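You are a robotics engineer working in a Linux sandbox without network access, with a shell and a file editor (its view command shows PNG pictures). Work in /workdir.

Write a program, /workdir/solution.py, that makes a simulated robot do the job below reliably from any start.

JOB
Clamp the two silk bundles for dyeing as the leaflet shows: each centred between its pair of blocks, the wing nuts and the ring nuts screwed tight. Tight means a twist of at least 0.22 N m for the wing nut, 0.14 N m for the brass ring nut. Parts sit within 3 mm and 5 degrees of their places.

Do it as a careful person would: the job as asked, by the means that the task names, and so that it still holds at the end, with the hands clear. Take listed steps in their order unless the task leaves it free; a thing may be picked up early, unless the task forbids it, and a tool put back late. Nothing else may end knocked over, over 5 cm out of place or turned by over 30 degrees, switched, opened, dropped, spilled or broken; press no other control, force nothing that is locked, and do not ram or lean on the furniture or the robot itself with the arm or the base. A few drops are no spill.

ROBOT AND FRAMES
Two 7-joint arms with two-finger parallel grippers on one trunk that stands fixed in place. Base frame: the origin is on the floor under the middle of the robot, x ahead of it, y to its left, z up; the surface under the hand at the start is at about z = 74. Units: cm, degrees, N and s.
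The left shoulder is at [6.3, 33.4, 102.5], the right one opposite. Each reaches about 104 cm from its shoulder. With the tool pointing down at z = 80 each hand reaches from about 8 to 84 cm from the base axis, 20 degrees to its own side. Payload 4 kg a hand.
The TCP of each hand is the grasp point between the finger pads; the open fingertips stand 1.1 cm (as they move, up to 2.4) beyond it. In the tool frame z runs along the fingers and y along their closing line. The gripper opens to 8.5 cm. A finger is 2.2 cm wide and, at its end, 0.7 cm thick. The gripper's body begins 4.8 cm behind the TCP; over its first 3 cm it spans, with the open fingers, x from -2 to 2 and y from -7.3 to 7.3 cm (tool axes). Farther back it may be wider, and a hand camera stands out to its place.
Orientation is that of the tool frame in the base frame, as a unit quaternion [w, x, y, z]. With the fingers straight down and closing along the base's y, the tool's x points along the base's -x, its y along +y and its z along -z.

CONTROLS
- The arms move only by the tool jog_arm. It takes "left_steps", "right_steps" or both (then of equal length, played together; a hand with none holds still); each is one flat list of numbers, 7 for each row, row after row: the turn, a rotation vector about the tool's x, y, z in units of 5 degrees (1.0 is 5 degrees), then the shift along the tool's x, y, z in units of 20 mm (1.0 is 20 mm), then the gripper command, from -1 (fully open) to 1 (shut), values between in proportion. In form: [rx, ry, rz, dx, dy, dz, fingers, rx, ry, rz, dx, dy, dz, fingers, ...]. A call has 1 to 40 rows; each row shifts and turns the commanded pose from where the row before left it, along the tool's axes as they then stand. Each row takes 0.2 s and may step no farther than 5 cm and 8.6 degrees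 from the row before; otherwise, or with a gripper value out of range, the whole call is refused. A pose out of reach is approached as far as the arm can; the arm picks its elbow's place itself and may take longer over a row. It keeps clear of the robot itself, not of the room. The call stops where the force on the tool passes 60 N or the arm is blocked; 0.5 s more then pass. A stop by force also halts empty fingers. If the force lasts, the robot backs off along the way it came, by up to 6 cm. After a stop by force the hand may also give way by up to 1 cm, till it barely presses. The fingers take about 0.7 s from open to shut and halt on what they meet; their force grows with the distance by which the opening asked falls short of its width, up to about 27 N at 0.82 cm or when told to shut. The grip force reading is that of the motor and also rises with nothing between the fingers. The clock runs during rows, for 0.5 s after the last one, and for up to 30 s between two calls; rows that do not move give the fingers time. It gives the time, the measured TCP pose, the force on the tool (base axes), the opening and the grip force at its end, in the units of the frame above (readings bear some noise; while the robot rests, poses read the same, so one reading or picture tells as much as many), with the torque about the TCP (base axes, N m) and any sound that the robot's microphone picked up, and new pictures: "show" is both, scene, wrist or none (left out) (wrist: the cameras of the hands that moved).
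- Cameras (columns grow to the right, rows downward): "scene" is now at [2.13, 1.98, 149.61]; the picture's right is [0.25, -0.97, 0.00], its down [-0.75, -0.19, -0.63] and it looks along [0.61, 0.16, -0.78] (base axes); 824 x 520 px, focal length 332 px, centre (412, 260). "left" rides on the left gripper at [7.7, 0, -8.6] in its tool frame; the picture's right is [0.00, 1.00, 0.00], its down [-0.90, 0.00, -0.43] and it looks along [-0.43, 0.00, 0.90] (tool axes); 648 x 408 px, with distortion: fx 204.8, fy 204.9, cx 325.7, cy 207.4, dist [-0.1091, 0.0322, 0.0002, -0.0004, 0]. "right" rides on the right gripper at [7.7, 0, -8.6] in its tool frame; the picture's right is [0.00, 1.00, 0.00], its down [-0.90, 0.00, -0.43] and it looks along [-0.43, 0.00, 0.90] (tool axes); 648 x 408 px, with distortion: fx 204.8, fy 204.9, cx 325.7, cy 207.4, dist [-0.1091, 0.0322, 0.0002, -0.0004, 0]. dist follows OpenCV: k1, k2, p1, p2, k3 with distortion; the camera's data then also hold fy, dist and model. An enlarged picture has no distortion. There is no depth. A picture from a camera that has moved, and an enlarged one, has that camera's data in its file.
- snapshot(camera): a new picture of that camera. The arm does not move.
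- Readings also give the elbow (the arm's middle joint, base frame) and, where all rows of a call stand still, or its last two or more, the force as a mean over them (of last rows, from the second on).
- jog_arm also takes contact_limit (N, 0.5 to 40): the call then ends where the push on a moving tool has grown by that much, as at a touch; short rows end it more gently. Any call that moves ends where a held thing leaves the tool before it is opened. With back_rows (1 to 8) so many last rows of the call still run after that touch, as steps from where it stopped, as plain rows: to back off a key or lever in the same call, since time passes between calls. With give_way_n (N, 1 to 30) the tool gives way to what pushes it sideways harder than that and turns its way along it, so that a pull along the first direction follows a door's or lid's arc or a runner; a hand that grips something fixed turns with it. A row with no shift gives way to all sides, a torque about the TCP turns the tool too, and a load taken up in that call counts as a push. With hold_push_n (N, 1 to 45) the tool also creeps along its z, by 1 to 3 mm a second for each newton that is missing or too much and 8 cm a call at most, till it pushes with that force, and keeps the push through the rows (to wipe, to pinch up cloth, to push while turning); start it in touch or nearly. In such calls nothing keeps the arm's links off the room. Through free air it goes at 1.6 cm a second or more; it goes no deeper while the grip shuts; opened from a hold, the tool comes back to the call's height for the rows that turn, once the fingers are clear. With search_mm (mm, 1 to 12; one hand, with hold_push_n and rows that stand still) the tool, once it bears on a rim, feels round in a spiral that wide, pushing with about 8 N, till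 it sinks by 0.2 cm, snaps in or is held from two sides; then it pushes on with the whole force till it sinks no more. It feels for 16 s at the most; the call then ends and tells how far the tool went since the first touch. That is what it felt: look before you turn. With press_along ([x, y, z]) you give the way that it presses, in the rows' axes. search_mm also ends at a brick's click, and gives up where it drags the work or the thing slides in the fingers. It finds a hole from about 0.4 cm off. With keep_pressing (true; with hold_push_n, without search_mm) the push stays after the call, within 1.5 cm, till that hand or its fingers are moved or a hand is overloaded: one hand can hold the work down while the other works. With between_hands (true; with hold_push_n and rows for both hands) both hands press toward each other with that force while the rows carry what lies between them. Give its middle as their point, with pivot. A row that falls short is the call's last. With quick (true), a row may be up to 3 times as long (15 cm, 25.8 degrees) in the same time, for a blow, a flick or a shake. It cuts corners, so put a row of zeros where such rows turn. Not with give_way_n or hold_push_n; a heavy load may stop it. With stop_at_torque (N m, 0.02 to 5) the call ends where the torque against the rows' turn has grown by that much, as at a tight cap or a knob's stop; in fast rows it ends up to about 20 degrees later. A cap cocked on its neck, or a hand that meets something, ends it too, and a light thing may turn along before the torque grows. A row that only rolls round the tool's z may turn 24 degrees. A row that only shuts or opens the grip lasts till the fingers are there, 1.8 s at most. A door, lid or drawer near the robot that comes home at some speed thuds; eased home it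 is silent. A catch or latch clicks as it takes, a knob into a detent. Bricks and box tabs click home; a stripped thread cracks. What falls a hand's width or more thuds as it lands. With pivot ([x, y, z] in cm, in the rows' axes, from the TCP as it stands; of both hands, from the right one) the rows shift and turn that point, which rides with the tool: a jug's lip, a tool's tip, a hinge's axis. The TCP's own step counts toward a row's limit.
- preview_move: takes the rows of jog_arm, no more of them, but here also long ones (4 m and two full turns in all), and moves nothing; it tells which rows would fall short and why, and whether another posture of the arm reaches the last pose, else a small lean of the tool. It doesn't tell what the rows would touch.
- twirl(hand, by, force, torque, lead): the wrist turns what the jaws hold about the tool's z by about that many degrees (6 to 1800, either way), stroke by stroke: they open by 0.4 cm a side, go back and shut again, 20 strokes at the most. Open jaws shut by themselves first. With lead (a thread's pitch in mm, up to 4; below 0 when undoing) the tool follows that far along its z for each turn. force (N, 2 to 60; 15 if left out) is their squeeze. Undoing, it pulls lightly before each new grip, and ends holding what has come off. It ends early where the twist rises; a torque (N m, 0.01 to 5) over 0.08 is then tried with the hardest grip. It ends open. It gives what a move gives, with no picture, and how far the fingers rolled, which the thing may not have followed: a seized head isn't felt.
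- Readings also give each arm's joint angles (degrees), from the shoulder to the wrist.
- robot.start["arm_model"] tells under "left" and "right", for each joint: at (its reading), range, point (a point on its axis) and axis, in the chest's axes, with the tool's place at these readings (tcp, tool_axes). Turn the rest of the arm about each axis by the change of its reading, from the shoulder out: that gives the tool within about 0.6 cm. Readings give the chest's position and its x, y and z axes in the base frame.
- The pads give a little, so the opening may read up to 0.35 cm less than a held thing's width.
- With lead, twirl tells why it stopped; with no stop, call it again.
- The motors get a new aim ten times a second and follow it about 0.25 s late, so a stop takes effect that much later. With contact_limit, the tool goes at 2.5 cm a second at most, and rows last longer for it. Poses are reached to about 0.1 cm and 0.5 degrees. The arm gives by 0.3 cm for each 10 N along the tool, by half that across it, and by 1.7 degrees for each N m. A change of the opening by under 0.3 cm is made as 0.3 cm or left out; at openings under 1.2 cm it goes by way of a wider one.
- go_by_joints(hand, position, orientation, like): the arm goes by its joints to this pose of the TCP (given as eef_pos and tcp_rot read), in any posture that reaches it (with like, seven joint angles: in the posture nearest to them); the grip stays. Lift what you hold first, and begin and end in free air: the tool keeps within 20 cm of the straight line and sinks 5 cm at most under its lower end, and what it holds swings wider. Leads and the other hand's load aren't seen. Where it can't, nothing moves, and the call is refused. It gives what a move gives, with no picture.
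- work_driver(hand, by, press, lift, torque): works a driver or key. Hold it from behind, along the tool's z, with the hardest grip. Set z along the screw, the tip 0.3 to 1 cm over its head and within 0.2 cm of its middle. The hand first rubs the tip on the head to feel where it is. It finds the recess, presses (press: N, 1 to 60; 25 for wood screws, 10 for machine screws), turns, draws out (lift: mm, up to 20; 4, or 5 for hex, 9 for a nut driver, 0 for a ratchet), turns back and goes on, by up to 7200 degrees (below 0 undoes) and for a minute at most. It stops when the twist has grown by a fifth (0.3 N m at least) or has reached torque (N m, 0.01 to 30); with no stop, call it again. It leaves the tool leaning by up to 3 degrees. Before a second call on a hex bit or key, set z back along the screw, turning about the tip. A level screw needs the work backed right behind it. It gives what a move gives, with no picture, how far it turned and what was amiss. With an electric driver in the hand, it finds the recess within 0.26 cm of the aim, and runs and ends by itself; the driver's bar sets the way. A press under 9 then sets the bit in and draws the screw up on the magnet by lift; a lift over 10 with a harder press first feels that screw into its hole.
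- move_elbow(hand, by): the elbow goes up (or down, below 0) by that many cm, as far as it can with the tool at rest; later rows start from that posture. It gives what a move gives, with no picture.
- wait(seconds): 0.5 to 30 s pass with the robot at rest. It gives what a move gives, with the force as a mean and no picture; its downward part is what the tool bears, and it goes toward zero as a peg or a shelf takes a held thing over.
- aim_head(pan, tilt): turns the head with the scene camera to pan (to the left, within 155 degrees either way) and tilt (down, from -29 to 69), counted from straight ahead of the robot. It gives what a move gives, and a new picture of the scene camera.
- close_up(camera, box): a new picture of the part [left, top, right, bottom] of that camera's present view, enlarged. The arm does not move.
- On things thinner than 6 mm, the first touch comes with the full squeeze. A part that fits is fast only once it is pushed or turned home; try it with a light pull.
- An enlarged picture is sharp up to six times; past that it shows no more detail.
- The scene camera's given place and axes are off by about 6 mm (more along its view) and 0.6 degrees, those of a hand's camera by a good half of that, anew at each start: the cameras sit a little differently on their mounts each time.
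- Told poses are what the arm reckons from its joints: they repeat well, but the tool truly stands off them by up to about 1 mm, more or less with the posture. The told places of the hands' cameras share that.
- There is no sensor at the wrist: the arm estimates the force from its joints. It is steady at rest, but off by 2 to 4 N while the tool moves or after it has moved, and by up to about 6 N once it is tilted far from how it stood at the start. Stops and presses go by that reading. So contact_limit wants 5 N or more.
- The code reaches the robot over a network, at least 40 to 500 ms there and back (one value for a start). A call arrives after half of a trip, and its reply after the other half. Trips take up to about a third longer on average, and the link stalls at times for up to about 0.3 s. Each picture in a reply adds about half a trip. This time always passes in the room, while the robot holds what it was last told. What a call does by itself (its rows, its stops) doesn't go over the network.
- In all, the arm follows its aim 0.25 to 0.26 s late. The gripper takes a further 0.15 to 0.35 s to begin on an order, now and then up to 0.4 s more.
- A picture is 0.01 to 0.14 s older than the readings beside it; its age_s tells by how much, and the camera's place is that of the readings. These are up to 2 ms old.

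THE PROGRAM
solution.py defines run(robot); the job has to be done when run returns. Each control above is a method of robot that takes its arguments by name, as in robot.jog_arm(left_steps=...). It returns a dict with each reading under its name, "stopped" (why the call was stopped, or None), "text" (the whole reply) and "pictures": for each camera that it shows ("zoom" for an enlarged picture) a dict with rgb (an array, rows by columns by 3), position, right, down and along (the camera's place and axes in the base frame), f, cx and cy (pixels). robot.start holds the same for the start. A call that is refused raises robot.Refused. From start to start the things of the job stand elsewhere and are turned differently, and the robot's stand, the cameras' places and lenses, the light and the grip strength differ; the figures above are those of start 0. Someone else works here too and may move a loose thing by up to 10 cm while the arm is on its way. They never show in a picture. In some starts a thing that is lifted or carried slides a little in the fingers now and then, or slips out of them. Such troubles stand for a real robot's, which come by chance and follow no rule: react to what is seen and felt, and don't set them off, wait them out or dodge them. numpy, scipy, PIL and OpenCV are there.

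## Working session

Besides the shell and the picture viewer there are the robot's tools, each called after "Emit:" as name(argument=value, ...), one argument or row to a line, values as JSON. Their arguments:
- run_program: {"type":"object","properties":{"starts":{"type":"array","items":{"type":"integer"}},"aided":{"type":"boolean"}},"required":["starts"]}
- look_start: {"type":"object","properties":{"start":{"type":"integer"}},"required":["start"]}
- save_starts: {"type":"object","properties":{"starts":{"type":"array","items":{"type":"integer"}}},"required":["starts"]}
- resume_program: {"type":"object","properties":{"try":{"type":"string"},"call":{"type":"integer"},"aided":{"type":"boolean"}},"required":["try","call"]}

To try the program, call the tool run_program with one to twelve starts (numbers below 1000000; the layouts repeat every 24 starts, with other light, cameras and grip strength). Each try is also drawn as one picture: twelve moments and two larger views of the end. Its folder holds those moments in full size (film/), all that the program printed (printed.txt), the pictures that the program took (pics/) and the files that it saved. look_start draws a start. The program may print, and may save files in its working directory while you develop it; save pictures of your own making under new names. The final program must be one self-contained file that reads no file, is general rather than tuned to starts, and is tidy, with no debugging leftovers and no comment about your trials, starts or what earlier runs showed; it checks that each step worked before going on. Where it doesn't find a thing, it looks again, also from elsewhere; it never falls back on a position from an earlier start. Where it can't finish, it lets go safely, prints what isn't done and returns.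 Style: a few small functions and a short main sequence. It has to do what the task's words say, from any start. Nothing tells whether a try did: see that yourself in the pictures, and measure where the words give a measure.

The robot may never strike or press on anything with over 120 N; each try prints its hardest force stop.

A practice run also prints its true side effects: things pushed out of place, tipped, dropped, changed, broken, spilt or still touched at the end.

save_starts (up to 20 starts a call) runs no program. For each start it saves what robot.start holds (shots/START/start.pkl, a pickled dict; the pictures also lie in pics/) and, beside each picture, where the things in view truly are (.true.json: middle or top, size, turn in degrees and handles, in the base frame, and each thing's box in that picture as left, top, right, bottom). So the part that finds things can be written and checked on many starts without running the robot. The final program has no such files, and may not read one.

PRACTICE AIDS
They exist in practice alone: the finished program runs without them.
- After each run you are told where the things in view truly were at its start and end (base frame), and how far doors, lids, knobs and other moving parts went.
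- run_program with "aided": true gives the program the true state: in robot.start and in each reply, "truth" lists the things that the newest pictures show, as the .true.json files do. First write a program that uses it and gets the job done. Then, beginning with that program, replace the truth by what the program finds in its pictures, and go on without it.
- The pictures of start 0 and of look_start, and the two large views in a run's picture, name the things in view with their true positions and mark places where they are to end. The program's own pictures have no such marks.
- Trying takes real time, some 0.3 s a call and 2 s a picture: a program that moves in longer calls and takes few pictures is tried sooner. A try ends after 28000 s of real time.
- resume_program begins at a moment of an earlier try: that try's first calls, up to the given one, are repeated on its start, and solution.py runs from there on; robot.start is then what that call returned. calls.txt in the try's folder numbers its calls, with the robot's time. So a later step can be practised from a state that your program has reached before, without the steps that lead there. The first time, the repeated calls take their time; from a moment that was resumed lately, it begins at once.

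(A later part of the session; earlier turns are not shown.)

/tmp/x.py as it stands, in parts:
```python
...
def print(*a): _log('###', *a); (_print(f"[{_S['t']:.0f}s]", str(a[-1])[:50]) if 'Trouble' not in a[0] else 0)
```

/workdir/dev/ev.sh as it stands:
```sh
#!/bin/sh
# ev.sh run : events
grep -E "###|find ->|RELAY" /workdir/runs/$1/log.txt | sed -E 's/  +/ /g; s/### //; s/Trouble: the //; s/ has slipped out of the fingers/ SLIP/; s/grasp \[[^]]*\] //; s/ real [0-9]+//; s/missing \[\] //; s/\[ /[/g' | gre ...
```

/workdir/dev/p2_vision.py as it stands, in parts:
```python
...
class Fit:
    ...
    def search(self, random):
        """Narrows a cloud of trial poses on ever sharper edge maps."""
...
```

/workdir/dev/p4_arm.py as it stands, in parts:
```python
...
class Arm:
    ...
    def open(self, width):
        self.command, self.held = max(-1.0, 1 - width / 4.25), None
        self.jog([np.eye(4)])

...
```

Emit:
run_program(
  starts=[306,307,308,309,310,311,312,313,314,315],
)

```text
start 306: the program ran to its end; ended at 1986 s after 1188 calls; force stops 0; side effects: none; picture: runs/041_start306/film.png
truly, at the start (base frame, cm): clamp base middle [64.5, 6.5, 82.7], turned -90.0 degrees; red round block middle [77.5, -11.0, 75.4], turned 90.0 degrees; red round block middle [68.0, -21.0, 75.4], turned 90.0 degrees; cream silk bundle middle [57.5, 24.0, 75.8], turned 93.0 degrees; clamp bar middle [75.6, 32.2, 75.5], turned 82.0 degrees; yellow square block middle [77.5, -21.0, 75.4], turned 90.0 degrees; yellow square block middle [68.0, -11.0, 75.4], turned 90.0 degrees; pink silk bundle middle [58.8, 37.2, 75.8], turned 18.0 degrees; clamp bar middle [68.0, 29.0, 75.5], turned 90.0 degrees; steel washer middle [77.5, 10.5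, 75.8], turned 90.0 degrees; steel washer middle [77.5, 2.5, 75.8], turned 90.0 degrees; wing nut middle [61.0, -10.5, 75.8], turned 90.0 degrees; brass ring nut middle [61.0, -20.5, 77.0], turned 90.0 degrees; wing nut middle [55.5, -10.5, 75.8], turned 90.0 degrees; brass ring nut middle [55.5, -20.5, 77.0], turned 90.0 degrees; blue work board middle [67.0, 6.5, 74.8], turned -90.0 degrees
truly, at the end (base frame, cm): clamp base middle [65.6, 6.4, 82.7], turned -101.0 degrees; red round block middle [65.6, 6.3, 79.9], turned 110.0 degrees; cream silk bundle middle [65.6, 6.4, 78.5], turned 79.0 degrees; clamp bar middle [65.6, 6.4, 80.9], turned -101.0 degrees; yellow square block middle [65.4, 6.4, 82.0], turned 170.0 degrees; yellow square block middle [65.6, 6.5, 84.8], turned 79.0 degrees; pink silk bundle middle [65.5, 6.5, 83.4], turned -102.0 degrees; clamp bar middle [65.5, 6.5, 85.9], turned 79.0 degrees; steel washer middle [64.1, -0.9, 86.7], turned 63.0 degrees; steel washer middle [66.9, 13.9, 86.6], turned 62.0 degrees; wing nut middle [66.9, 13.8, 87.7], turned -5.0 degrees; brass ring nut middle [66.9, 13.8, 91.7], turned -101.0 degrees; wing nut middle [64.2, -0.9, 87.8], turned 65.0 degrees; brass ring nut middle [64.2, -0.9, 91.7], turned 80.0 degrees; blue tie-dyed t-shirt middle [67.2, -50.4, 77.2], its own corners (two of the hem, then the upper outer ends) [[75.1, -49.9, 74.1], [67.9, -50.8, 74.1], [62.3, -40.6, 74.1], [72.7, -58.1, 74.1]], the middle of its top edge [58.8, -48.2, 74.5], 20% lying open
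[1986s] The clamp is built and tight.
[1986s] END real 3142

start 307: the program ran to its end; ended at 2272 s after 1118 calls; force stops 0; side effects: none; picture: runs/041_start307/film.png
truly, at the start (base frame, cm): clamp base middle [59.5, 6.5, 82.7], turned -90.0 degrees; red round block middle [72.5, -11.0, 75.4], turned 90.0 degrees; red round block middle [63.0, -21.0, 75.4], turned 90.0 degrees; cream silk bundle middle [52.5, 24.0, 75.8], turned 93.0 degrees; clamp bar middle [72.5, 29.0, 75.5], turned 90.0 degrees; yellow square block middle [71.2, -22.1, 75.4], turned -92.0 degrees; yellow square block middle [63.2, -9.4, 75.4], turned -2.0 degrees; pink silk bundle middle [52.5, 35.2, 75.8], turned 88.0 degrees; clamp bar middle [63.0, 29.0, 75.5], turned 90.0 degrees; steel washer middle [72.5, 10.5, 75.8], turned 90.0 degrees; steel washer middle [72.5, 2.5, 75.8], turned 90.0 degrees; wing nut middle [56.0, -10.5, 75.8], turned 90.0 degrees; brass ring nut middle [56.0, -20.5, 77.0], turned 90.0 degrees; wing nut middle [50.5, -10.5, 75.8], turned 90.0 degrees; brass ring nut middle [50.5, -20.5, 77.0], turned 90.0 degrees; blue tie-dyed t-shirt middle [62.2, -50.4, 77.2], its own corners (two of the hem, then the upper outer ends) [[70.1, -49.9, 74.1], [62.9, -50.8, 74.1], [57.3, -40.6, 74.1], [67.7, -58.1, 74.1]], the middle of its top edge [53.8, -48.2, 74.5], 20% lying open
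truly, at the end (base frame, cm): clamp base middle [60.4, 7.0, 82.7], turned -93.0 degrees; red round block middle [60.3, 7.0, 80.0], turned 72.0 degrees; red round block middle [60.4, 6.9, 77.2], turned 102.0 degrees; cream silk bundle middle [60.4, 7.0, 78.6], turned 87.0 degrees; clamp bar middle [60.4, 6.9, 86.0], turned 87.0 degrees; yellow square block middle [60.3, 7.0, 82.2], turned -3.0 degrees; yellow square block middle [60.4, 6.9, 85.0], turned -3.0 degrees; pink silk bundle middle [60.3, 7.0, 83.6], turned -93.0 degrees; clamp bar middle [60.4, 7.0, 81.1], turned 87.0 degrees; steel washer middle [60.0, -0.5, 86.8], turned 87.0 degrees; steel washer middle [60.8, 14.5, 86.8], turned 87.0 degrees; wing nut middle [60.8, 14.5, 87.9], turned 46.0 degrees; brass ring nut middle [60.8, 14.5, 91.7], turned 88.0 degrees; wing nut middle [60.0, -0.5, 87.9], turned 66.0 degrees; brass ring nut middle [60.0, -0.5, 91.7], turned 88.0 degrees; blue tie-dyed t-shirt middle [62.2, -50.4, 77.2], its own corners (two of the hem, then the upper outer ends) [[70.1, -49.9, 74.1], [62.9, -50.8, 74.1], [57.3, -40.6, 74.1], [67.7, -58.1, 74.1]], the middle of its top edge [53.8, -48.2, 74.5], 20% lying open
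[2272s] The clamp is built and tight.
[2272s] END real 3414

start 308: the program ran to its end; ended at 2210 s after 1176 calls; force stops 0; side effects: none; picture: runs/041_start308/film.png
truly, at the start (base frame, cm): clamp base middle [59.5, 6.5, 82.7], turned -90.0 degrees; red round block middle [72.1, -12.9, 75.4], turned 75.0 degrees; red round block middle [63.0, -21.0, 75.4], turned 90.0 degrees; cream silk bundle middle [52.5, 24.0, 75.8], turned 93.0 degrees; clamp bar middle [72.5, 29.0, 75.5], turned 90.0 degrees; yellow square block middle [72.5, -21.0, 75.4], turned 90.0 degrees; yellow square block middle [64.2, -10.5, 75.4], turned -140.0 degrees; pink silk bundle middle [52.5, 35.2, 75.8], turned 88.0 degrees; clamp bar middle [63.0, 29.0, 75.5], turned 90.0 degrees; steel washer middle [72.5, 10.5, 75.8], turned 90.0 degrees; steel washer middle [72.5, 2.5, 75.8], turned 90.0 degrees; wing nut middle [56.7, -11.3, 75.8], turned -66.0 degrees; brass ring nut middle [56.0, -20.5, 77.0], turned 90.0 degrees; wing nut middle [50.5, -10.5, 75.8], turned 90.0 degrees; brass ring nut middle [50.5, -20.5, 77.0], turned 90.0 degrees; blue work board middle [62.0, 6.5, 74.8], turned -90.0 degrees
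truly, at the end (base frame, cm): clamp base middle [60.5, 6.3, 82.7], turned -90.0 degrees; red round block middle [60.5, 6.2, 80.0], turned 58.0 degrees; red round block middle [60.6, 6.3, 77.2], turned 106.0 degrees; cream silk bundle middle [60.5, 6.3, 78.6], turned 90.0 degrees; clamp bar middle [60.5, 6.2, 86.0], turned 89.0 degrees; yellow square block middle [60.4, 6.3, 82.2], turned 180.0 degrees; yellow square block middle [60.5, 6.3, 85.0], turned 0.0 degrees; pink silk bundle middle [60.5, 6.2, 83.6], turned -90.0 degrees; clamp bar middle [60.5, 6.2, 81.1], turned 90.0 degrees; steel washer middle [60.4, -1.2, 86.8], turned 88.0 degrees; steel washer middle [60.5, 13.8, 86.8], turned 60.0 degrees; wing nut middle [60.4, -1.2, 87.9], turned 152.0 degrees; brass ring nut middle [60.5, 13.8, 91.7], turned -91.0 degrees; wing nut middle [60.5, 13.8, 87.9], turned 147.0 degrees; brass ring nut middle [60.4, -1.2, 91.7], turned 89.0 degrees; blue tie-dyed t-shirt middle [62.2, -50.4, 77.2], its own corners (two of the hem, then the upper outer ends) [[70.1, -49.9, 74.1], [62.9, -50.8, 74.1], [57.3, -40.6, 74.1], [67.7, -58.1, 74.1]], the middle of its top edge [53.8, -48.2, 74.5], 20% lying open
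[190s] the red block is not where it was
[2210s] The clamp is built and tight.
[2210s] END real 3332

start 309: the program ran to its end; ended at 2118 s after 1094 calls; force stops 0; side effects: none; picture: runs/041_start309/film.png
truly, at the start (base frame, cm): clamp base middle [64.5, 6.5, 82.7], turned -90.0 degrees; red round block middle [77.5, -11.0, 75.4], turned 90.0 degrees; red round block middle [69.0, -22.1, 75.4], turned -137.0 degrees; cream silk bundle middle [56.6, 21.7, 75.8], turned 7.0 degrees; clamp bar middle [75.6, 24.0, 75.5], turned -89.0 degrees; yellow square block middle [77.5, -21.0, 75.4], turned 90.0 degrees; yellow square block middle [67.2, -12.8, 75.4], turned 18.0 degrees; pink silk bundle middle [57.5, 35.2, 75.8], turned 88.0 degrees; clamp bar middle [68.0, 29.0, 75.5], turned 90.0 degrees; steel washer middle [77.5, 10.5, 75.8], turned 90.0 degrees; steel washer middle [77.5, 2.5, 75.8], turned 90.0 degrees; wing nut middle [61.0, -10.5, 75.8], turned 90.0 degrees; brass ring nut middle [59.7, -20.2, 77.0], turned -58.0 degrees; wing nut middle [55.5, -10.5, 75.8], turned 90.0 degrees; brass ring nut middle [55.5, -20.5, 77.0], turned 90.0 degrees; blue work board middle [67.0, 6.5, 74.8], turned -90.0 degrees
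truly, at the end (base frame, cm): clamp base middle [65.0, 6.5, 82.7], turned -93.0 degrees; red round block middle [64.9, 6.4, 77.2], turned 120.0 degrees; red round block middle [65.0, 6.5, 80.0], turned -109.0 degrees; cream silk bundle middle [64.9, 6.5, 78.6], turned -92.0 degrees; clamp bar middle [65.0, 6.4, 81.1], turned -93.0 degrees; yellow square block middle [64.9, 6.5, 84.9], turned 177.0 degrees; yellow square block middle [65.0, 6.4, 82.2], turned 87.0 degrees; pink silk bundle middle [65.1, 6.5, 83.5], turned -93.0 degrees; clamp bar middle [65.0, 6.5, 86.0], turned 87.0 degrees; steel washer middle [64.5, -1.0, 86.8], turned 57.0 degrees; steel washer middle [65.4, 14.0, 86.7], turned 87.0 degrees; wing nut middle [65.3, 14.0, 87.8], turned -112.0 degrees; brass ring nut middle [64.6, -1.0, 91.7], turned 88.0 degrees; wing nut middle [64.6, -1.0, 87.9], turned 139.0 degrees; brass ring nut middle [65.3, 13.9, 91.7], turned -93.0 degrees; blue tie-dyed t-shirt middle [67.2, -50.4, 77.2], its own corners (two of the hem, then the upper outer ends) [[75.1, -49.9, 74.1], [67.9, -50.9, 74.1], [62.2, -40.6, 74.1], [72.7, -58.1, 74.1]], the middle of its top edge [58.8, -48.2, 74.5], 20% lying open
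[2118s] The clamp is built and tight.
[2118s] END real 3127

start 310: the program ran to its end; ended at 2549 s after 1431 calls; force stops 0; side effects: none; picture: runs/041_start310/film.png
truly, at the start (base frame, cm): clamp base middle [59.5, 6.5, 82.7], turned -90.0 degrees; red round block middle [72.5, -11.0, 75.4], turned 90.0 degrees; red round block middle [63.0, -21.0, 75.4], turned 90.0 degrees; cream silk bundle middle [52.5, 24.0, 75.8], turned 93.0 degrees; clamp bar middle [72.5, 29.0, 75.5], turned 90.0 degrees; yellow square block middle [72.5, -21.0, 75.4], turned 90.0 degrees; yellow square block middle [63.0, -11.0, 75.4], turned 90.0 degrees; pink silk bundle middle [50.7, 34.0, 75.8], turned -90.0 degrees; clamp bar middle [63.0, 29.0, 75.5], turned 90.0 degrees; steel washer middle [72.5, 10.5, 75.8], turned 90.0 degrees; steel washer middle [72.5, 2.5, 75.8], turned 90.0 degrees; wing nut middle [56.0, -10.5, 75.8], turned 90.0 degrees; brass ring nut middle [56.0, -20.5, 77.0], turned 90.0 degrees; wing nut middle [50.5, -10.5, 75.8], turned 90.0 degrees; brass ring nut middle [50.5, -20.5, 77.0], turned 90.0 degrees; blue work board middle [62.0, 6.5, 74.8], turned -90.0 degrees
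truly, at the end (base frame, cm): clamp base middle [59.7, 6.4, 82.7], turned -93.0 degrees; red round block middle [59.7, 6.4, 80.0], turned 78.0 degrees; red round block middle [59.7, 6.4, 77.2], turned 102.0 degrees; cream silk bundle middle [59.7, 6.5, 78.6], turned 86.0 degrees; clamp bar middle [59.7, 6.4, 86.0], turned 86.0 degrees; yellow square block middle [59.5, 6.6, 82.2], turned 176.0 degrees; yellow square block middle [59.8, 6.5, 85.0], turned 177.0 degrees; pink silk bundle middle [59.5, 6.4, 83.6], turned 88.0 degrees; clamp bar middle [59.8, 6.5, 81.1], turned 86.0 degrees; steel washer middle [59.3, -1.1, 86.8], turned -4.0 degrees; steel washer middle [60.2, 13.9, 86.8], turned 69.0 degrees; wing nut middle [60.2, 13.9, 87.9], turned 52.0 degrees; brass ring nut middle [60.2, 13.9, 91.7], turned -92.0 degrees; wing nut middle [59.3, -1.1, 87.9], turned 57.0 degrees; brass ring nut middle [59.3, -1.1, 91.7], turned 86.0 degrees; blue tie-dyed t-shirt middle [62.2, -50.4, 77.2], its own corners (two of the hem, then the upper outer ends) [[70.1, -49.9, 74.1], [62.9, -50.9, 74.1], [57.2, -40.6, 74.1], [67.7, -58.1, 74.1]], the middle of its top edge [53.8, -48.2, 74.5], 20% lying open
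[221s] the red block has slipped out of the fingers
[577s] the yellow block has slipped out of the fingers
[819s] the clamp bar has slipped out of the fingers
[2549s] The clamp is built and tight.
[2549s] END real 3646

start 311: the program ran to its end; ended at 2157 s after 1259 calls; force stops 0; side effects: none; picture: runs/041_start311/film.png
truly, at the start (base frame, cm): clamp base middle [59.5, 1.5, 82.7], turned -90.0 degrees; red round block middle [70.7, -16.0, 75.4], turned -85.0 degrees; red round block middle [64.8, -25.7, 75.4], turned -75.0 degrees; cream silk bundle middle [52.3, 20.9, 75.8], turned -177.0 degrees; clamp bar middle [72.5, 24.0, 75.5], turned 90.0 degrees; yellow square block middle [72.5, -26.0, 75.4], turned 90.0 degrees; yellow square block middle [63.0, -16.0, 75.4], turned 90.0 degrees; pink silk bundle middle [52.5, 30.2, 75.8], turned 88.0 degrees; clamp bar middle [63.0, 24.0, 75.5], turned 90.0 degrees; steel washer middle [72.5, 5.5, 75.8], turned 90.0 degrees; steel washer middle [72.5, -2.5, 75.8], turned 90.0 degrees; wing nut middle [56.0, -15.5, 75.8], turned 90.0 degrees; brass ring nut middle [56.0, -25.5, 77.0], turned 90.0 degrees; wing nut middle [49.8, -16.8, 75.8], turned -36.0 degrees; brass ring nut middle [50.5, -25.5, 77.0], turned 90.0 degrees; blue work board middle [62.0, 1.5, 74.8], turned -90.0 degrees
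truly, at the end (base frame, cm): clamp base middle [59.5, 1.7, 82.7], turned -90.0 degrees; red round block middle [59.5, 1.6, 77.2], turned -70.0 degrees; red round block middle [59.5, 1.6, 80.0], turned -45.0 degrees; cream silk bundle middle [59.5, 1.6, 78.6], turned 91.0 degrees; clamp bar middle [59.5, 1.7, 86.0], turned 90.0 degrees; yellow square block middle [59.5, 1.7, 82.2], turned 180.0 degrees; yellow square block middle [59.4, 1.6, 85.0], turned -179.0 degrees; pink silk bundle middle [59.4, 1.7, 83.6], turned 90.0 degrees; clamp bar middle [59.5, 1.7, 81.1], turned 90.0 degrees; steel washer middle [59.4, 9.2, 86.8], turned 45.0 degrees; steel washer middle [59.5, -5.9, 86.8], turned 120.0 degrees; wing nut middle [59.5, -5.8, 87.9], turned 41.0 degrees; brass ring nut middle [59.5, -5.8, 91.7], turned 90.0 degrees; wing nut middle [59.5, 9.2, 87.9], turned -93.0 degrees; brass ring nut middle [59.5, 9.2, 91.7], turned 89.0 degrees; blue tie-dyed t-shirt middle [62.2, -55.4, 77.2], its own corners (two of the hem, then the upper outer ends) [[70.1, -54.9, 74.1], [62.9, -55.8, 74.1], [57.3, -45.6, 74.1], [67.7, -63.1, 74.1]], the middle of its top edge [53.8, -53.2, 74.5], 20% lying open
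[319s] the yellow block has slipped out of the fingers
[523s] the fingers have not closed on the yellow block
[2157s] The clamp is built and tight.
[2157s] END real 3191

start 312: the program ran to its end; ended at 2018 s after 1126 calls; force stops 0; side effects: none; picture: runs/041_start312/film.png
truly, at the start (base frame, cm): clamp base middle [59.5, 16.5, 82.7], turned -90.0 degrees; red round block middle [72.5, -1.0, 75.4], turned 90.0 degrees; red round block middle [62.5, -9.5, 75.4], turned 121.0 degrees; cream silk bundle middle [52.5, 34.0, 75.8], turned 93.0 degrees; clamp bar middle [72.5, 39.0, 75.5], turned 90.0 degrees; yellow square block middle [74.3, -9.6, 75.4], turned 76.0 degrees; yellow square block middle [63.0, -1.0, 75.4], turned 90.0 degrees; pink silk bundle middle [52.5, 45.2, 75.8], turned 88.0 degrees; clamp bar middle [63.0, 39.0, 75.5], turned 90.0 degrees; steel washer middle [72.5, 20.5, 75.8], turned 90.0 degrees; steel washer middle [72.5, 12.5, 75.8], turned 90.0 degrees; wing nut middle [56.0, -0.5, 75.8], turned 90.0 degrees; brass ring nut middle [56.0, -10.5, 77.0], turned 90.0 degrees; wing nut middle [50.5, -0.5, 75.8], turned 90.0 degrees; brass ring nut middle [50.5, -10.5, 77.0], turned 90.0 degrees; blue tie-dyed t-shirt middle [62.2, -40.4, 77.2], its own corners (two of the hem, then the upper outer ends) [[70.1, -39.9, 74.1], [62.9, -40.8, 74.1], [57.3, -30.6, 74.1], [67.7, -48.1, 74.1]], the middle of its top edge [53.8, -38.2, 74.5], 20% lying open
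truly, at the end (base frame, cm): clamp base middle [59.8, 16.3, 82.7], turned -90.0 degrees; red round block middle [59.8, 16.3, 80.0], turned 74.0 degrees; red round block middle [59.8, 16.2, 77.2], turned 89.0 degrees; cream silk bundle middle [59.7, 16.2, 78.6], turned 90.0 degrees; clamp bar middle [59.7, 16.2, 86.0], turned -90.0 degrees; yellow square block middle [59.7, 16.2, 85.0], turned 179.0 degrees; yellow square block middle [59.8, 16.2, 82.2], turned 89.0 degrees; pink silk bundle middle [59.8, 16.3, 83.6], turned -91.0 degrees; clamp bar middle [59.8, 16.3, 81.1], turned -90.0 degrees; steel washer middle [59.7, 8.8, 86.8], turned 88.0 degrees; steel washer middle [59.8, 23.8, 86.8], turned 88.0 degrees; wing nut middle [59.9, 23.8, 87.9], turned 42.0 degrees; brass ring nut middle [59.8, 8.8, 91.7], turned 89.0 degrees; wing nut middle [59.8, 8.8, 87.9], turned 52.0 degrees; brass ring nut middle [59.9, 23.8, 91.7], turned 90.0 degrees; blue tie-dyed t-shirt middle [62.2, -40.4, 77.2], its own corners (two of the hem, then the upper outer ends) [[70.1, -39.9, 74.1], [62.9, -40.8, 74.1], [57.3, -30.6, 74.1], [67.7, -48.1, 74.1]], the middle of its top edge [53.8, -38.2, 74.5], 20% lying open
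[2018s] The clamp is built and tight.
[2018s] END real 3123

start 313: the program ran to its end; ended at 2211 s after 1096 calls; force stops 0; side effects: none; picture: runs/041_start313/film.png
truly, at the start (base frame, cm): clamp base middle [59.5, 1.5, 82.7], turned -90.0 degrees; red round block middle [71.8, -14.6, 75.4], turned -150.0 degrees; red round block middle [64.8, -27.7, 75.4], turned -42.0 degrees; cream silk bundle middle [52.5, 19.0, 75.8], turned 93.0 degrees; clamp bar middle [72.5, 24.0, 75.5], turned 90.0 degrees; yellow square block middle [72.5, -26.0, 75.4], turned 90.0 degrees; yellow square block middle [64.0, -17.0, 75.4], turned 108.0 degrees; pink silk bundle middle [52.5, 30.2, 75.8], turned 88.0 degrees; clamp bar middle [63.0, 24.0, 75.5], turned 90.0 degrees; steel washer middle [72.5, 5.5, 75.8], turned 90.0 degrees; steel washer middle [72.5, -2.5, 75.8], turned 90.0 degrees; wing nut middle [56.0, -15.5, 75.8], turned 90.0 degrees; brass ring nut middle [56.0, -25.5, 77.0], turned 90.0 degrees; wing nut middle [49.4, -16.2, 75.8], turned 140.0 degrees; brass ring nut middle [50.5, -25.5, 77.0], turned 90.0 degrees; blue work board middle [62.0, 1.5, 74.8], turned -90.0 degrees
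truly, at the end (base frame, cm): clamp base middle [59.8, 1.4, 82.7], turned -88.0 degrees; red round block middle [59.8, 1.4, 80.0], turned -163.0 degrees; red round block middle [59.7, 1.3, 77.2], turned -11.0 degrees; cream silk bundle middle [59.8, 1.3, 78.6], turned 92.0 degrees; clamp bar middle [59.8, 1.4, 81.1], turned 92.0 degrees; yellow square block middle [59.7, 1.4, 84.9], turned -178.0 degrees; yellow square block middle [59.7, 1.4, 82.2], turned -178.0 degrees; pink silk bundle middle [59.7, 1.5, 83.5], turned 92.0 degrees; clamp bar middle [59.7, 1.3, 86.0], turned 92.0 degrees; steel washer middle [60.0, -6.1, 86.8], turned 48.0 degrees; steel washer middle [59.5, 8.9, 86.8], turned 137.0 degrees; wing nut middle [59.5, 8.9, 87.9], turned 11.0 degrees; brass ring nut middle [59.5, 8.9, 91.7], turned 90.0 degrees; wing nut middle [60.0, -6.1, 87.9], turned 52.0 degrees; brass ring nut middle [60.0, -6.1, 91.7], turned 92.0 degrees; blue tie-dyed t-shirt middle [62.2, -55.4, 77.2], its own corners (two of the hem, then the upper outer ends) [[70.1, -54.9, 74.1], [62.9, -55.8, 74.1], [57.3, -45.6, 74.1], [67.7, -63.1, 74.1]], the middle of its top edge [53.8, -53.2, 74.5], 20% lying open
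[2211s] The clamp is built and tight.
[2211s] END real 3147

start 314: the program ran to its end; ended at 1945 s after 1073 calls; force stops 0; side effects: none; picture: runs/041_start314/film.png
truly, at the start (base frame, cm): clamp base middle [59.5, -3.5, 82.7], turned -90.0 degrees; red round block middle [72.5, -21.0, 75.4], turned 90.0 degrees; red round block middle [63.0, -31.0, 75.4], turned 90.0 degrees; cream silk bundle middle [52.5, 14.0, 75.8], turned 93.0 degrees; clamp bar middle [72.5, 19.0, 75.5], turned 90.0 degrees; yellow square block middle [72.5, -31.0, 75.4], turned 90.0 degrees; yellow square block middle [63.0, -21.0, 75.4], turned 90.0 degrees; pink silk bundle middle [52.5, 25.2, 75.8], turned 88.0 degrees; clamp bar middle [63.0, 19.0, 75.5], turned 90.0 degrees; steel washer middle [72.5, 0.5, 75.8], turned 90.0 degrees; steel washer middle [72.5, -7.5, 75.8], turned 90.0 degrees; wing nut middle [55.2, -19.7, 75.8], turned 42.0 degrees; brass ring nut middle [56.0, -30.5, 77.0], turned 90.0 degrees; wing nut middle [50.5, -20.5, 75.8], turned 90.0 degrees; brass ring nut middle [50.5, -30.5, 77.0], turned 90.0 degrees; blue work board middle [62.0, -3.5, 74.8], turned -90.0 degrees
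truly, at the end (base frame, cm): clamp base middle [59.5, -3.9, 82.7], turned -90.0 degrees; red round block middle [59.6, -4.0, 80.0], turned 74.0 degrees; red round block middle [59.5, -3.8, 77.2], turned 120.0 degrees; cream silk bundle middle [59.5, -3.9, 78.6], turned 90.0 degrees; clamp bar middle [59.4, -4.0, 86.0], turned 90.0 degrees; yellow square block middle [59.5, -3.8, 82.2], turned 180.0 degrees; yellow square block middle [59.5, -3.9, 85.0], turned 179.0 degrees; pink silk bundle middle [59.5, -3.8, 83.6], turned 89.0 degrees; clamp bar middle [59.5, -3.9, 81.1], turned 90.0 degrees; steel washer middle [59.5, -11.5, 86.8], turned 45.0 degrees; steel washer middle [59.6, 3.6, 86.8], turned 108.0 degrees; wing nut middle [59.4, -11.4, 87.9], turned 85.0 degrees; brass ring nut middle [59.4, -11.4, 91.7], turned 88.0 degrees; wing nut middle [59.5, 3.6, 87.9], turned 21.0 degrees; brass ring nut middle [59.5, 3.6, 91.7], turned 90.0 degrees; blue tie-dyed t-shirt middle [62.2, -60.4, 77.2], its own corners (two of the hem, then the upper outer ends) [[70.1, -59.9, 74.1], [62.9, -60.8, 74.1], [57.3, -50.6, 74.1], [67.7, -68.1, 74.1]], the middle of its top edge [53.8, -58.2, 74.5], 20% lying open
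[1945s] The clamp is built and tight.
[1945s] END real 2814

start 315: the program ran to its end; ended at 2117 s after 1171 calls; force stops 0; side effects: none; picture: runs/041_start315/film.png
truly, at the start (base frame, cm): clamp base middle [64.5, 1.5, 82.7], turned -90.0 degrees; red round block middle [77.5, -16.0, 75.4], turned 90.0 degrees; red round block middle [68.0, -26.0, 75.4], turned 90.0 degrees; cream silk bundle middle [57.5, 19.0, 75.8], turned 93.0 degrees; clamp bar middle [77.5, 24.0, 75.5], turned 90.0 degrees; yellow square block middle [77.5, -26.0, 75.4], turned 90.0 degrees; yellow square block middle [68.0, -16.0, 75.4], turned 90.0 degrees; pink silk bundle middle [56.5, 28.0, 75.8], turned 179.0 degrees; clamp bar middle [68.0, 24.0, 75.5], turned 90.0 degrees; steel washer middle [77.5, 5.5, 75.8], turned 90.0 degrees; steel washer middle [77.5, -2.5, 75.8], turned 90.0 degrees; wing nut middle [60.4, -13.6, 75.8], turned 178.0 degrees; brass ring nut middle [61.0, -25.5, 77.0], turned 90.0 degrees; wing nut middle [55.5, -15.5, 75.8], turned 90.0 degrees; brass ring nut middle [55.5, -25.5, 77.0], turned 90.0 degrees; blue work board middle [67.0, 1.5, 74.8], turned -90.0 degrees
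truly, at the end (base frame, cm): clamp base middle [65.2, 1.3, 82.7], turned -90.0 degrees; red round block middle [65.2, 1.3, 80.0], turned 120.0 degrees; red round block middle [65.2, 1.3, 77.2], turned 120.0 degrees; cream silk bundle middle [65.2, 1.3, 78.6], turned 90.0 degrees; clamp bar middle [65.2, 1.4, 86.0], turned 90.0 degrees; yellow square block middle [65.1, 1.2, 82.2], turned 179.0 degrees; yellow square block middle [65.2, 1.3, 84.9], turned -180.0 degrees; pink silk bundle middle [65.2, 1.4, 83.6], turned 89.0 degrees; clamp bar middle [65.2, 1.3, 81.1], turned 90.0 degrees; steel washer middle [65.1, -6.2, 86.8], turned 124.0 degrees; steel washer middle [65.2, 8.8, 86.8], turned 133.0 degrees; wing nut middle [65.2, 8.8, 87.9], turned -144.0 degrees; brass ring nut middle [65.2, -6.2, 91.7], turned 90.0 degrees; wing nut middle [65.2, -6.2, 87.9], turned 65.0 degrees; brass ring nut middle [65.2, 8.8, 91.7], turned -90.0 degrees; blue tie-dyed t-shirt middle [67.2, -55.4, 77.2], its own corners (two of the hem, then the upper outer ends) [[75.1, -54.9, 74.1], [67.9, -55.8, 74.1], [62.3, -45.6, 74.1], [72.7, -63.1, 74.1]], the middle of its top edge [58.8, -53.2, 74.5], 20% lying open
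[2117s] The clamp is built and tight.
[2117s] END real 3243
```

```bash
cd /workdir && grep -E "twist_home ->|regrip ->" runs/041_start306/log.txt | sed 's/  */ /g' | cut -c1-260 | awk '/twist_home/||/height (0\.0|-|0\.1)/' ; echo; dev/ev.sh 041_start310 170; grep "in base" runs/041_start310/log.txt | sed 's/  */ /g' | awk '{x=$7; y=$8; if (x*x+y*y<1) print}' | cut -c1-120
```

```text
[667s c424] regrip -> 10 height 0.143 screwed 1401 w 1.6 real 743
[879s c529] regrip -> 11 height 0.148 screwed 1480 w 1.6 real 1023
[911s c544] regrip -> 11 height 0.069 screwed 1660 w 1.6 real 1086
[934s c563] twist_home -> False 0.17/1.60 0.21/1.60 0.08/1.60 -0.05/1.60 0.03/1.60 0.14/1.60 0.24/1.60 0.16/1.60 0.09/1.60 0.04/1.60 0.05/1.60 0.03/1.60 0.09/1.60 0.04/1.60 0.17/1.60 0.12/1.60 0.11/1.60 0.14/1.60 0.11/1.60
[979s c587] regrip -> 10 height 0.077 screwed 1582 w 1.6 real 1233
[1001s c606] twist_home -> False 0.01/1.60 0.17/1.60 0.23/1.60 0.13/1.60 0.18/1.60 0.25/1.60 0.19/1.60 0.23/1.60 0.26/1.60 0.22/1.60 0.09/1.60 0.26/1.60 0.00/1.60 0.08/1.60 0.29/1.60 0.27/1.60 -0.02/1.60 0.22/1.60 0.23/1.60
[1016s c616] regrip -> 10 height -0.003 screwed 1772 w 1.6 real 1338
[1037s c634] twist_home -> False 0.19/1.60 0.20/1.60 0.20/1.60 0.16/1.60 0.16/1.60 0.27/1.60 0.13/1.60 0.28/1.60 0.39/1.60 0.17/1.60 0.15/1.60 0.14/1.60 0.15/1.60 0.09/1.60 0.26/1.60 0.27/1.60 0.19/1.60 0.20/1.60
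[1082s c660] regrip -> 11 height 0.003 screwed 1850 w 1.6 real 1447
[1103s c678] twist_home -> False 0.10/1.60 0.10/1.60 0.08/1.60 0.16/1.60 0.04/1.60 0.14/1.60 0.09/1.60 0.13/1.60 0.27/1.60 0.07/1.60 0.05/1.60 0.17/1.60 0.04/1.60 0.11/1.60 0.16/1.60 0.12/1.60 0.22/1.60 0.12/1.60
[1115s c685] regrip -> 11 height -0.034 screwed 2030 w 1.6 real 1523
[1135s c703] twist_home -> False 0.07/1.60 0.14/1.60 0.00/1.60 0.12/1.60 0.09/1.60 0.26/1.60 0.12/1.60 0.11/1.60 0.12/1.60 0.09/1.60 0.16/1.60 0.11/1.60 0.08/1.60 0.18/1.60 0.06/1.60 0.02/1.57 0.06/1.47 0.15/1.47
[1148s c711] regrip -> 11 height -0.131 screwed 2210 w 1.6 real 1601
[1160s c721] twist_home -> True 0.16/1.60 0.02/1.60 0.11/1.60 -0.05/1.60 0.18/1.60 0.15/1.60 0.05/1.60 -0.02/1.54 0.59/1.54 1.51/1.79
[1202s c744] regrip -> 10 height -0.035 screwed 1952 w 1.6 real 1676
[1223s c762] twist_home -> False 0.15/1.60 0.37/1.60 0.24/1.60 0.30/1.60 0.21/1.60 0.11/1.60 0.15/1.60 0.31/1.60 0.29/1.60 0.21/1.60 0.12/1.60 0.28/1.60 0.11/1.60 0.17/1.60 0.25/1.60 0.12/1.60 0.23/1.60 0.24/1.60
[1235s c769] regrip -> 10 height -0.120 screwed 2132 w 1.6 real 1756
[1245s c778] twist_home -> True 0.34/1.60 0.22/1.60 0.33/1.60 0.24/1.60 0.17/1.60 0.34/1.57 0.16/1.47 1.50/1.73 1.61/1.92
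[1470s c898] regrip -> 12 height 0.100 screwed 1569 w 0.67 real 2124
[1505s c916] regrip -> 12 height 0.052 screwed 1748 w 0.67 real 2199
[1527s c935] twist_home -> False 0.10/0.67 0.23/0.67 0.07/0.67 0.20/0.67 0.18/0.67 0.22/0.67 0.21/0.67 0.13/0.67 0.05/0.67 0.21/0.67 0.34/0.67 0.13/0.67 0.19/0.67 0.21/0.67 0.21/0.67 0.23/0.67 0.23/0.67 0.23/0.67 0.07/0.67
[1542s c944] regrip -> 12 height 0.034 screwed 1938 w 0.67 real 2321
[1562s c962] twist_home -> False 0.28/0.67 0.33/0.67 0.03/0.67 0.26/0.67 0.24/0.67 0.23/0.67 0.30/0.67 0.03/0.67 0.32/0.67 0.08/0.67 0.32/0.67 0.19/0.67 0.35/0.67 0.12/0.67 0.19/0.67 0.30/0.67 0.21/0.67 0.16/0.67
[1575s c968] regrip -> 12 height -0.023 screwed 2118 w 0.67 real 2417
[1581s c973] twist_home -> True 0.15/0.67 0.28/0.67 0.35/0.70 0.59/0.70 1.20/1.09
[1901s c1133] twist_home -> False 0.07/0.67 0.08/0.67 0.07/0.67 0.08/0.67 0.08/0.67 0.18/0.67 0.10/0.67 0.21/0.67 0.27/0.67 0.18/0.67 0.14/0.67 0.17/0.67 0.13/0.67 0.19/0.67 0.13/0.67 0.00/0.67 0.03/0.67 0.07/0.67 0.04/0.67
[1936s c1157] twist_home -> False 0.13/0.67 0.16/0.67 0.09/0.67 0.16/0.67 0.17/0.67 0.17/0.67 0.07/0.67 0.09/0.67 0.05/0.67 0.06/0.67 0.06/0.67 0.23/0.67 0.02/0.67 0.05/0.67 0.10/0.67 0.13/0.67 0.23/0.67 0.13/0.67
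[1951s c1164] regrip -> 13 height 0.157 screwed 2016 w 0.67 real 3068
[1968s c1179] twist_home -> True 0.18/0.67 0.23/0.67 0.14/0.67 0.23/0.67 0.03/0.67 0.21/0.67 0.14/0.67 0.15/0.67 0.15/0.67 0.10/0.67 -0.05/0.67 0.19/0.67 0.32/0.67 0.42/0.70 0.94/0.90

[275s c167] find -> red block [71.62 -11. 75.34] tilt 0 []
[626s c388] find -> yellow block [58.17 4.03 85.09] tilt 0 []
[626s c388] take yellow block right at [58.17 4.03 84.59] lean 0 roll 42>-16 RELAY [61.85 -17.53] tilt 0>0 hand 0>0 w 4.6
[866s c543] find -> clamp bar [72.59 28.93 75.44] tilt 0 []
[2110s c1214] take ring nut right at [55.99 -20.61 74.84] lean 0 roll 78>-75 RELAY [49.35 -8.53] tilt 0>0 hand 0>0 w 0.7
[2549s c1431] The clamp is built and tight.
[2549s c1431] END
[109s c57] measure -> in base 0.06 -0.07 2.11 r -0.0 -0.0 -75.0
[131s c73] measure -> in base 0.01 -0.03 2.19 r -0.0 -0.0 -75.0
[188s c110] measure -> in base 0.04 0.01 3.01 r 0.0 0.0 -0.0
[306s c181] measure -> in base 0.06 -0.07 2.80 r 0.0 0.0 0.1
[365s c218] measure -> in base 0.01 -0.07 4.20 r -0.0 -0.0 -45.0
[416s c250] measure -> in base 0.02 -0.06 5.73 r 0.0 0.0 -0.1
[470s c284] measure -> in base 0.12 0.01 6.63 r -0.0 0.0 0.3
[486s c296] measure -> in base 0.03 0.04 6.65 r 0.0 -0.0 -0.1
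[543s c333] measure -> in base 0.06 -0.01 7.85 r 0.0 -0.0 -179.7
[699s c425] measure -> in base 0.05 0.17 7.83 r -0.0 0.0 -177.9
[756s c464] measure -> in base 0.10 -0.01 9.68 r -0.0 0.0 90.1
[774s c478] measure -> in base 0.04 0.15 9.47 r -0.0 0.0 90.1
[792s c493] measure -> in base 0.12 -0.04 9.69 r -0.0 0.0 90.3
[888s c555] measure -> in base 0.06 -0.05 9.65 r 0.0 -0.0 90.2
[934s c584] measure -> in base -0.15 -0.04 10.68 r 0.0 -0.0 0.2
```

View /workdir/runs/041_start306/film.png

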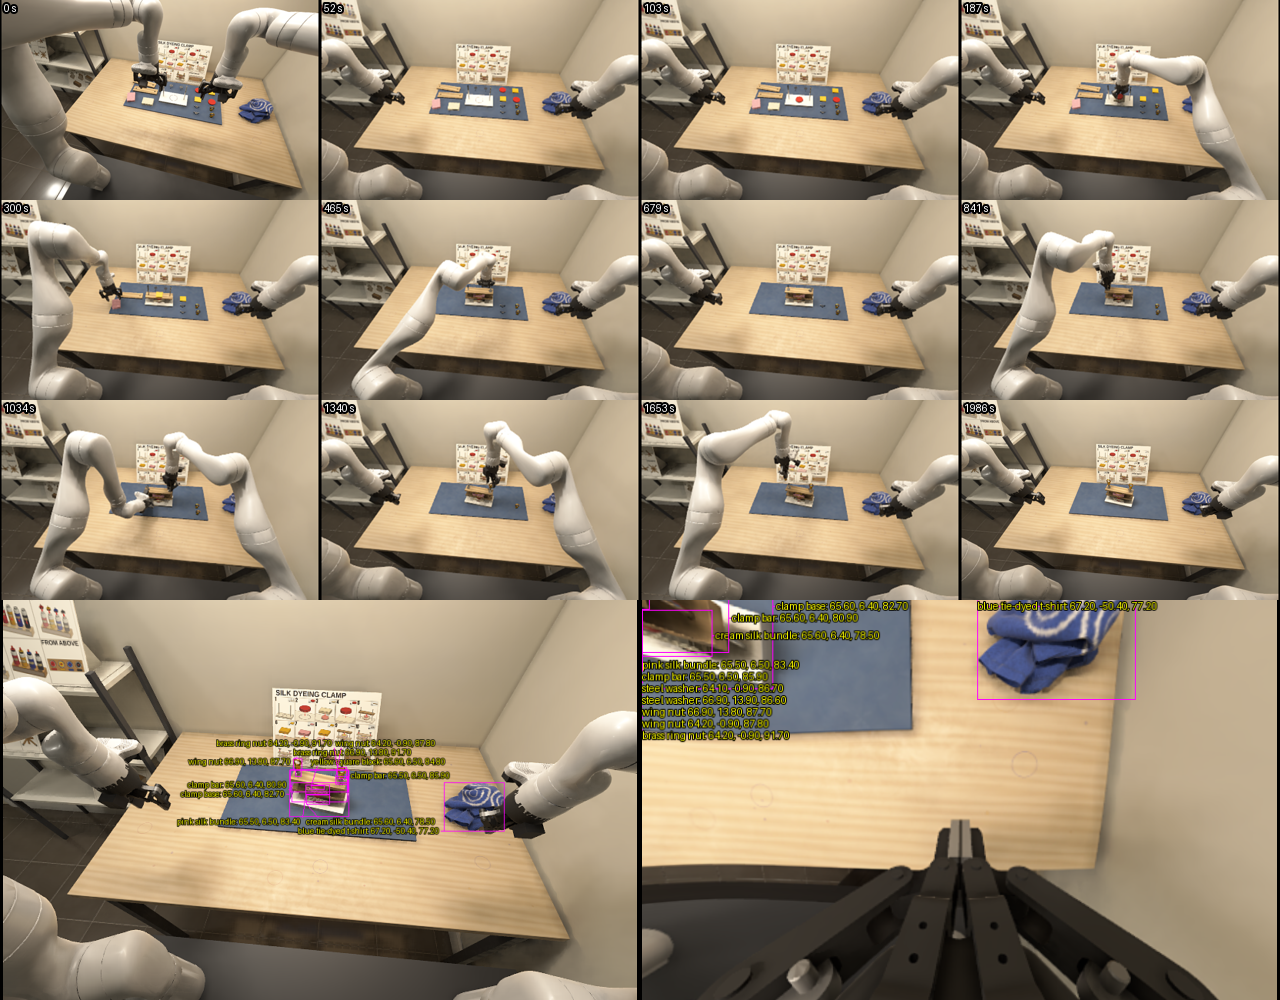

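```bash
cd /workdir && cat > dev/tw.py <<'E'
import sys,re,glob
for d in sorted(glob.glob(f'/workdir/runs/{sys.argv[1]}_*')):
    print(d.split('/')[-1]); last=None; base=None; b0=None; pend=None
    for l in open(d+'/log.txt'):
        m=re.search(r'regrip -> (\d+) height (\S+)',l)
        if m: last=m.groups()
        m=re.search(r'base s=\S+ at \[\s*(\S+)\s+(\S+)\s+\S+\s*\] y(\S+)',l)
        if m:
            base=tuple(map(float,m.groups()))
            if pend: print(pend, '| base d %.2f %.2f %.1f'%tuple(a-b for a,b in zip(base,b0))); pend=None
        m=re.search(r'twist_home -> (\w+) (.*)',l)
        if m:
            v=[x.split('/') for x in m.group(2).split()]
            if m.group(1)=='True' or max(float(a) for a,b in v)>0.5:
                pend='   '+l.split()[0]+f' {last[0]} h{last[1]} n{len(v)} {m.group(1)[0]} '+' '.join(a for a,b in v[-(7 if m.group(1)=='True' else 20):])+' w'+v[-1][1]; b0=base
    if pend: print(pend)
E
python3 dev/tw.py 041
```

```text
041_start306
   [1160s 11 h-0.131 n10 T -0.05 0.18 0.15 0.05 -0.02 0.59 1.51 w1.79 | base d 0.39 0.05 -2.0
   [1245s 10 h-0.120 n9 T 0.33 0.24 0.17 0.34 0.16 1.50 1.61 w1.92 | base d 0.38 0.01 -6.0
   [1581s 12 h-0.023 n5 T 0.15 0.28 0.35 0.59 1.20 w1.09 | base d -0.10 -0.23 0.0
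   [1968s 13 h0.157 n15 T 0.15 0.10 -0.05 0.19 0.32 0.42 0.94 w0.90
041_start307
   [1295s 10 h0.061 n19 F 0.07 -0.02 0.03 0.11 0.16 0.10 0.01 0.09 0.10 0.13 0.19 0.25 0.28 0.39 0.31 0.24 0.14 0.50 0.52 w1.53 | base d 0.03 -0.04 -0.1
   [1329s 10 h0.021 n12 T 0.67 0.61 0.61 0.68 0.81 0.98 1.06 w1.64 | base d -0.19 -0.16 0.0
   [1391s 11 h0.016 n4 T 0.24 0.16 1.05 1.29 w1.64 | base d 0.19 0.05 -0.1
   [1782s 12 h-0.006 n4 T 0.13 0.17 0.30 0.67 w0.88 | base d -0.28 -0.20 0.0
   [2249s 13 h0.247 n15 T 0.23 0.25 0.25 0.59 0.41 1.14 0.86 w1.20
041_start308
   [1292s 10 h0.006 n20 T 0.35 0.44 0.41 0.66 0.59 0.65 0.85 w1.76 | base d -0.07 -0.13 -0.3
   [1360s 11 h0.072 n11 T 0.67 0.65 0.71 0.90 0.97 0.94 0.85 w1.76 | base d 0.05 0.12 0.1
   [1746s 12 h-0.062 n4 T -0.06 -0.06 0.05 0.46 w0.97 | base d -0.01 -0.12 0.0
   [2190s 13 h0.308 n14 T 0.21 0.23 0.28 0.29 0.32 0.44 0.71 w0.99
041_start309
   [1202s 10 h0.079 n18 F 0.01 0.07 0.55 0.42 0.36 0.53 0.49 0.56 0.50 0.70 0.74 0.68 0.64 0.67 0.85 0.91 0.84 1.03 w1.68 | base d -0.03 0.00 -0.1
   [1226s 10 h0.031 n5 T -0.07 -0.05 0.78 1.10 1.03 w1.68 | base d 0.25 -0.20 -0.2
   [1282s 11 h-0.025 n4 T 0.19 0.13 0.90 1.32 w2.05 | base d -0.24 0.22 0.2
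   [1656s 12 h-0.093 n5 T -0.07 0.04 0.13 0.51 0.64 w1.09 | base d 0.30 -0.28 0.0
   [2097s 13 h0.100 n15 T 0.17 0.30 0.28 0.53 0.64 0.84 0.96 w1.25
041_start310
   [1637s 10 h0.017 n12 T 0.45 0.41 0.77 0.63 0.68 0.80 1.00 w1.63 | base d 0.04 -0.23 -0.5
   [1694s 11 h0.015 n5 T 0.23 0.15 0.93 1.28 1.23 w1.77 | base d -0.04 0.12 0.2
   [2099s 12 h-0.064 n5 T -0.07 0.05 0.23 0.61 0.70 w1.19 | base d 0.12 -0.21 -0.1
   [2529s 13 h0.206 n14 T 0.20 0.16 0.34 0.26 0.44 0.22 0.82 w0.88
041_start311
   [1349s 10 h0.099 n17 T 0.61 0.64 0.82 0.97 0.88 1.11 1.08 w1.60 | base d -0.06 -0.20 0.2
   [1406s 11 h0.003 n4 T -0.14 -0.01 0.72 0.84 w1.60 | base d 0.01 -0.12 -0.3
   [1765s 12 h0.254 n6 T -0.05 -0.01 -0.02 0.18 0.83 0.76 w1.19 | base d -0.02 0.03 0.0
   [2138s 13 h-0.013 n5 T -0.07 -0.09 0.13 0.52 0.89 w1.09
041_start312
   [1150s 10 h0.060 n20 F 0.10 0.01 0.12 0.25 0.14 0.02 0.03 0.22 0.05 0.05 0.21 0.19 0.05 0.04 0.16 0.26 0.21 0.46 0.71 0.86 w1.56 | base d 0.01 0.01 0.0
   [1172s 10 h0.012 n5 T 0.07 0.03 0.86 1.16 1.07 w1.64 | base d 0.02 -0.05 -0.1
   [1225s 11 h0.033 n5 T 0.00 0.05 0.81 1.46 1.40 w1.85 | base d -0.05 0.01 -0.1
   [1616s 12 h0.018 n14 T 0.03 0.06 0.07 0.17 0.20 0.93 0.87 w1.20 | base d 0.05 0.00 -0.1
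   [1999s 13 h0.091 n15 T 0.11 0.17 0.09 0.15 0.25 0.23 0.93 w0.96
041_start313
   [1282s 10 h0.069 n18 F 0.16 0.22 0.02 0.03 0.13 0.16 0.06 0.08 0.30 0.20 0.17 0.16 0.28 0.27 0.27 0.32 0.51 0.45 w1.48 | base d 0.00 -0.02 0.0
   [1316s 10 h0.021 n13 T 0.77 0.78 0.71 0.89 0.80 1.04 1.12 w1.60 | base d -0.20 -0.14 -0.3
   [1379s 11 h0.016 n6 T 0.07 -0.04 1.08 0.69 0.98 1.10 w1.64 | base d 0.20 0.12 0.1
   [1775s 12 h-0.043 n4 T 0.23 0.16 0.45 1.08 w1.04 | base d -0.07 -0.04 -0.1
   [2188s 13 h0.155 n6 T 0.10 0.07 0.12 0.13 1.11 0.97 w1.20
041_start314
   [1125s 10 h0.066 n19 F 0.05 -0.02 0.08 0.20 0.05 0.01 -0.07 0.07 0.22 0.01 0.21 0.28 0.29 0.24 0.46 0.47 0.38 0.53 0.46 w1.55 | base d 0.05 0.06 -0.1
   [1150s 10 h0.011 n7 T -0.06 -0.09 0.73 0.66 0.61 0.96 0.85 w1.60 | base d 0.09 0.07 -0.5
   [1205s 11 h0.007 n6 T -0.10 -0.06 0.89 0.78 0.96 0.84 w1.65 | base d -0.02 -0.07 -0.2
   [1562s 12 h0.086 n5 T -0.09 0.11 0.19 0.79 0.90 w1.12 | base d 0.06 0.07 0.0
   [1925s 13 h-0.084 n4 T 0.14 0.15 0.87 0.97 w1.25
041_start315
   [1230s 10 h0.064 n19 F 0.10 -0.01 0.15 0.04 0.05 0.05 0.02 -0.01 -0.03 0.07 0.07 0.17 0.33 0.20 0.28 0.37 0.44 0.43 0.54 w1.52 | base d -0.01 -0.06 0.1
   [1257s 10 h0.020 n11 T 0.65 0.69 0.85 0.84 0.76 0.93 0.93 w1.73 | base d -0.04 0.14 0.0
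   [1313s 11 h0.020 n5 T -0.03 0.17 0.85 1.11 1.28 w1.65 | base d 0.06 -0.19 0.0
   [1679s 12 h-0.069 n4 T 0.06 0.20 0.68 0.76 w1.20 | base d -0.09 0.19 0.0
   [2099s 13 h0.250 n14 T 0.08 0.07 0.04 0.12 0.29 0.32 0.75 w1.05
```

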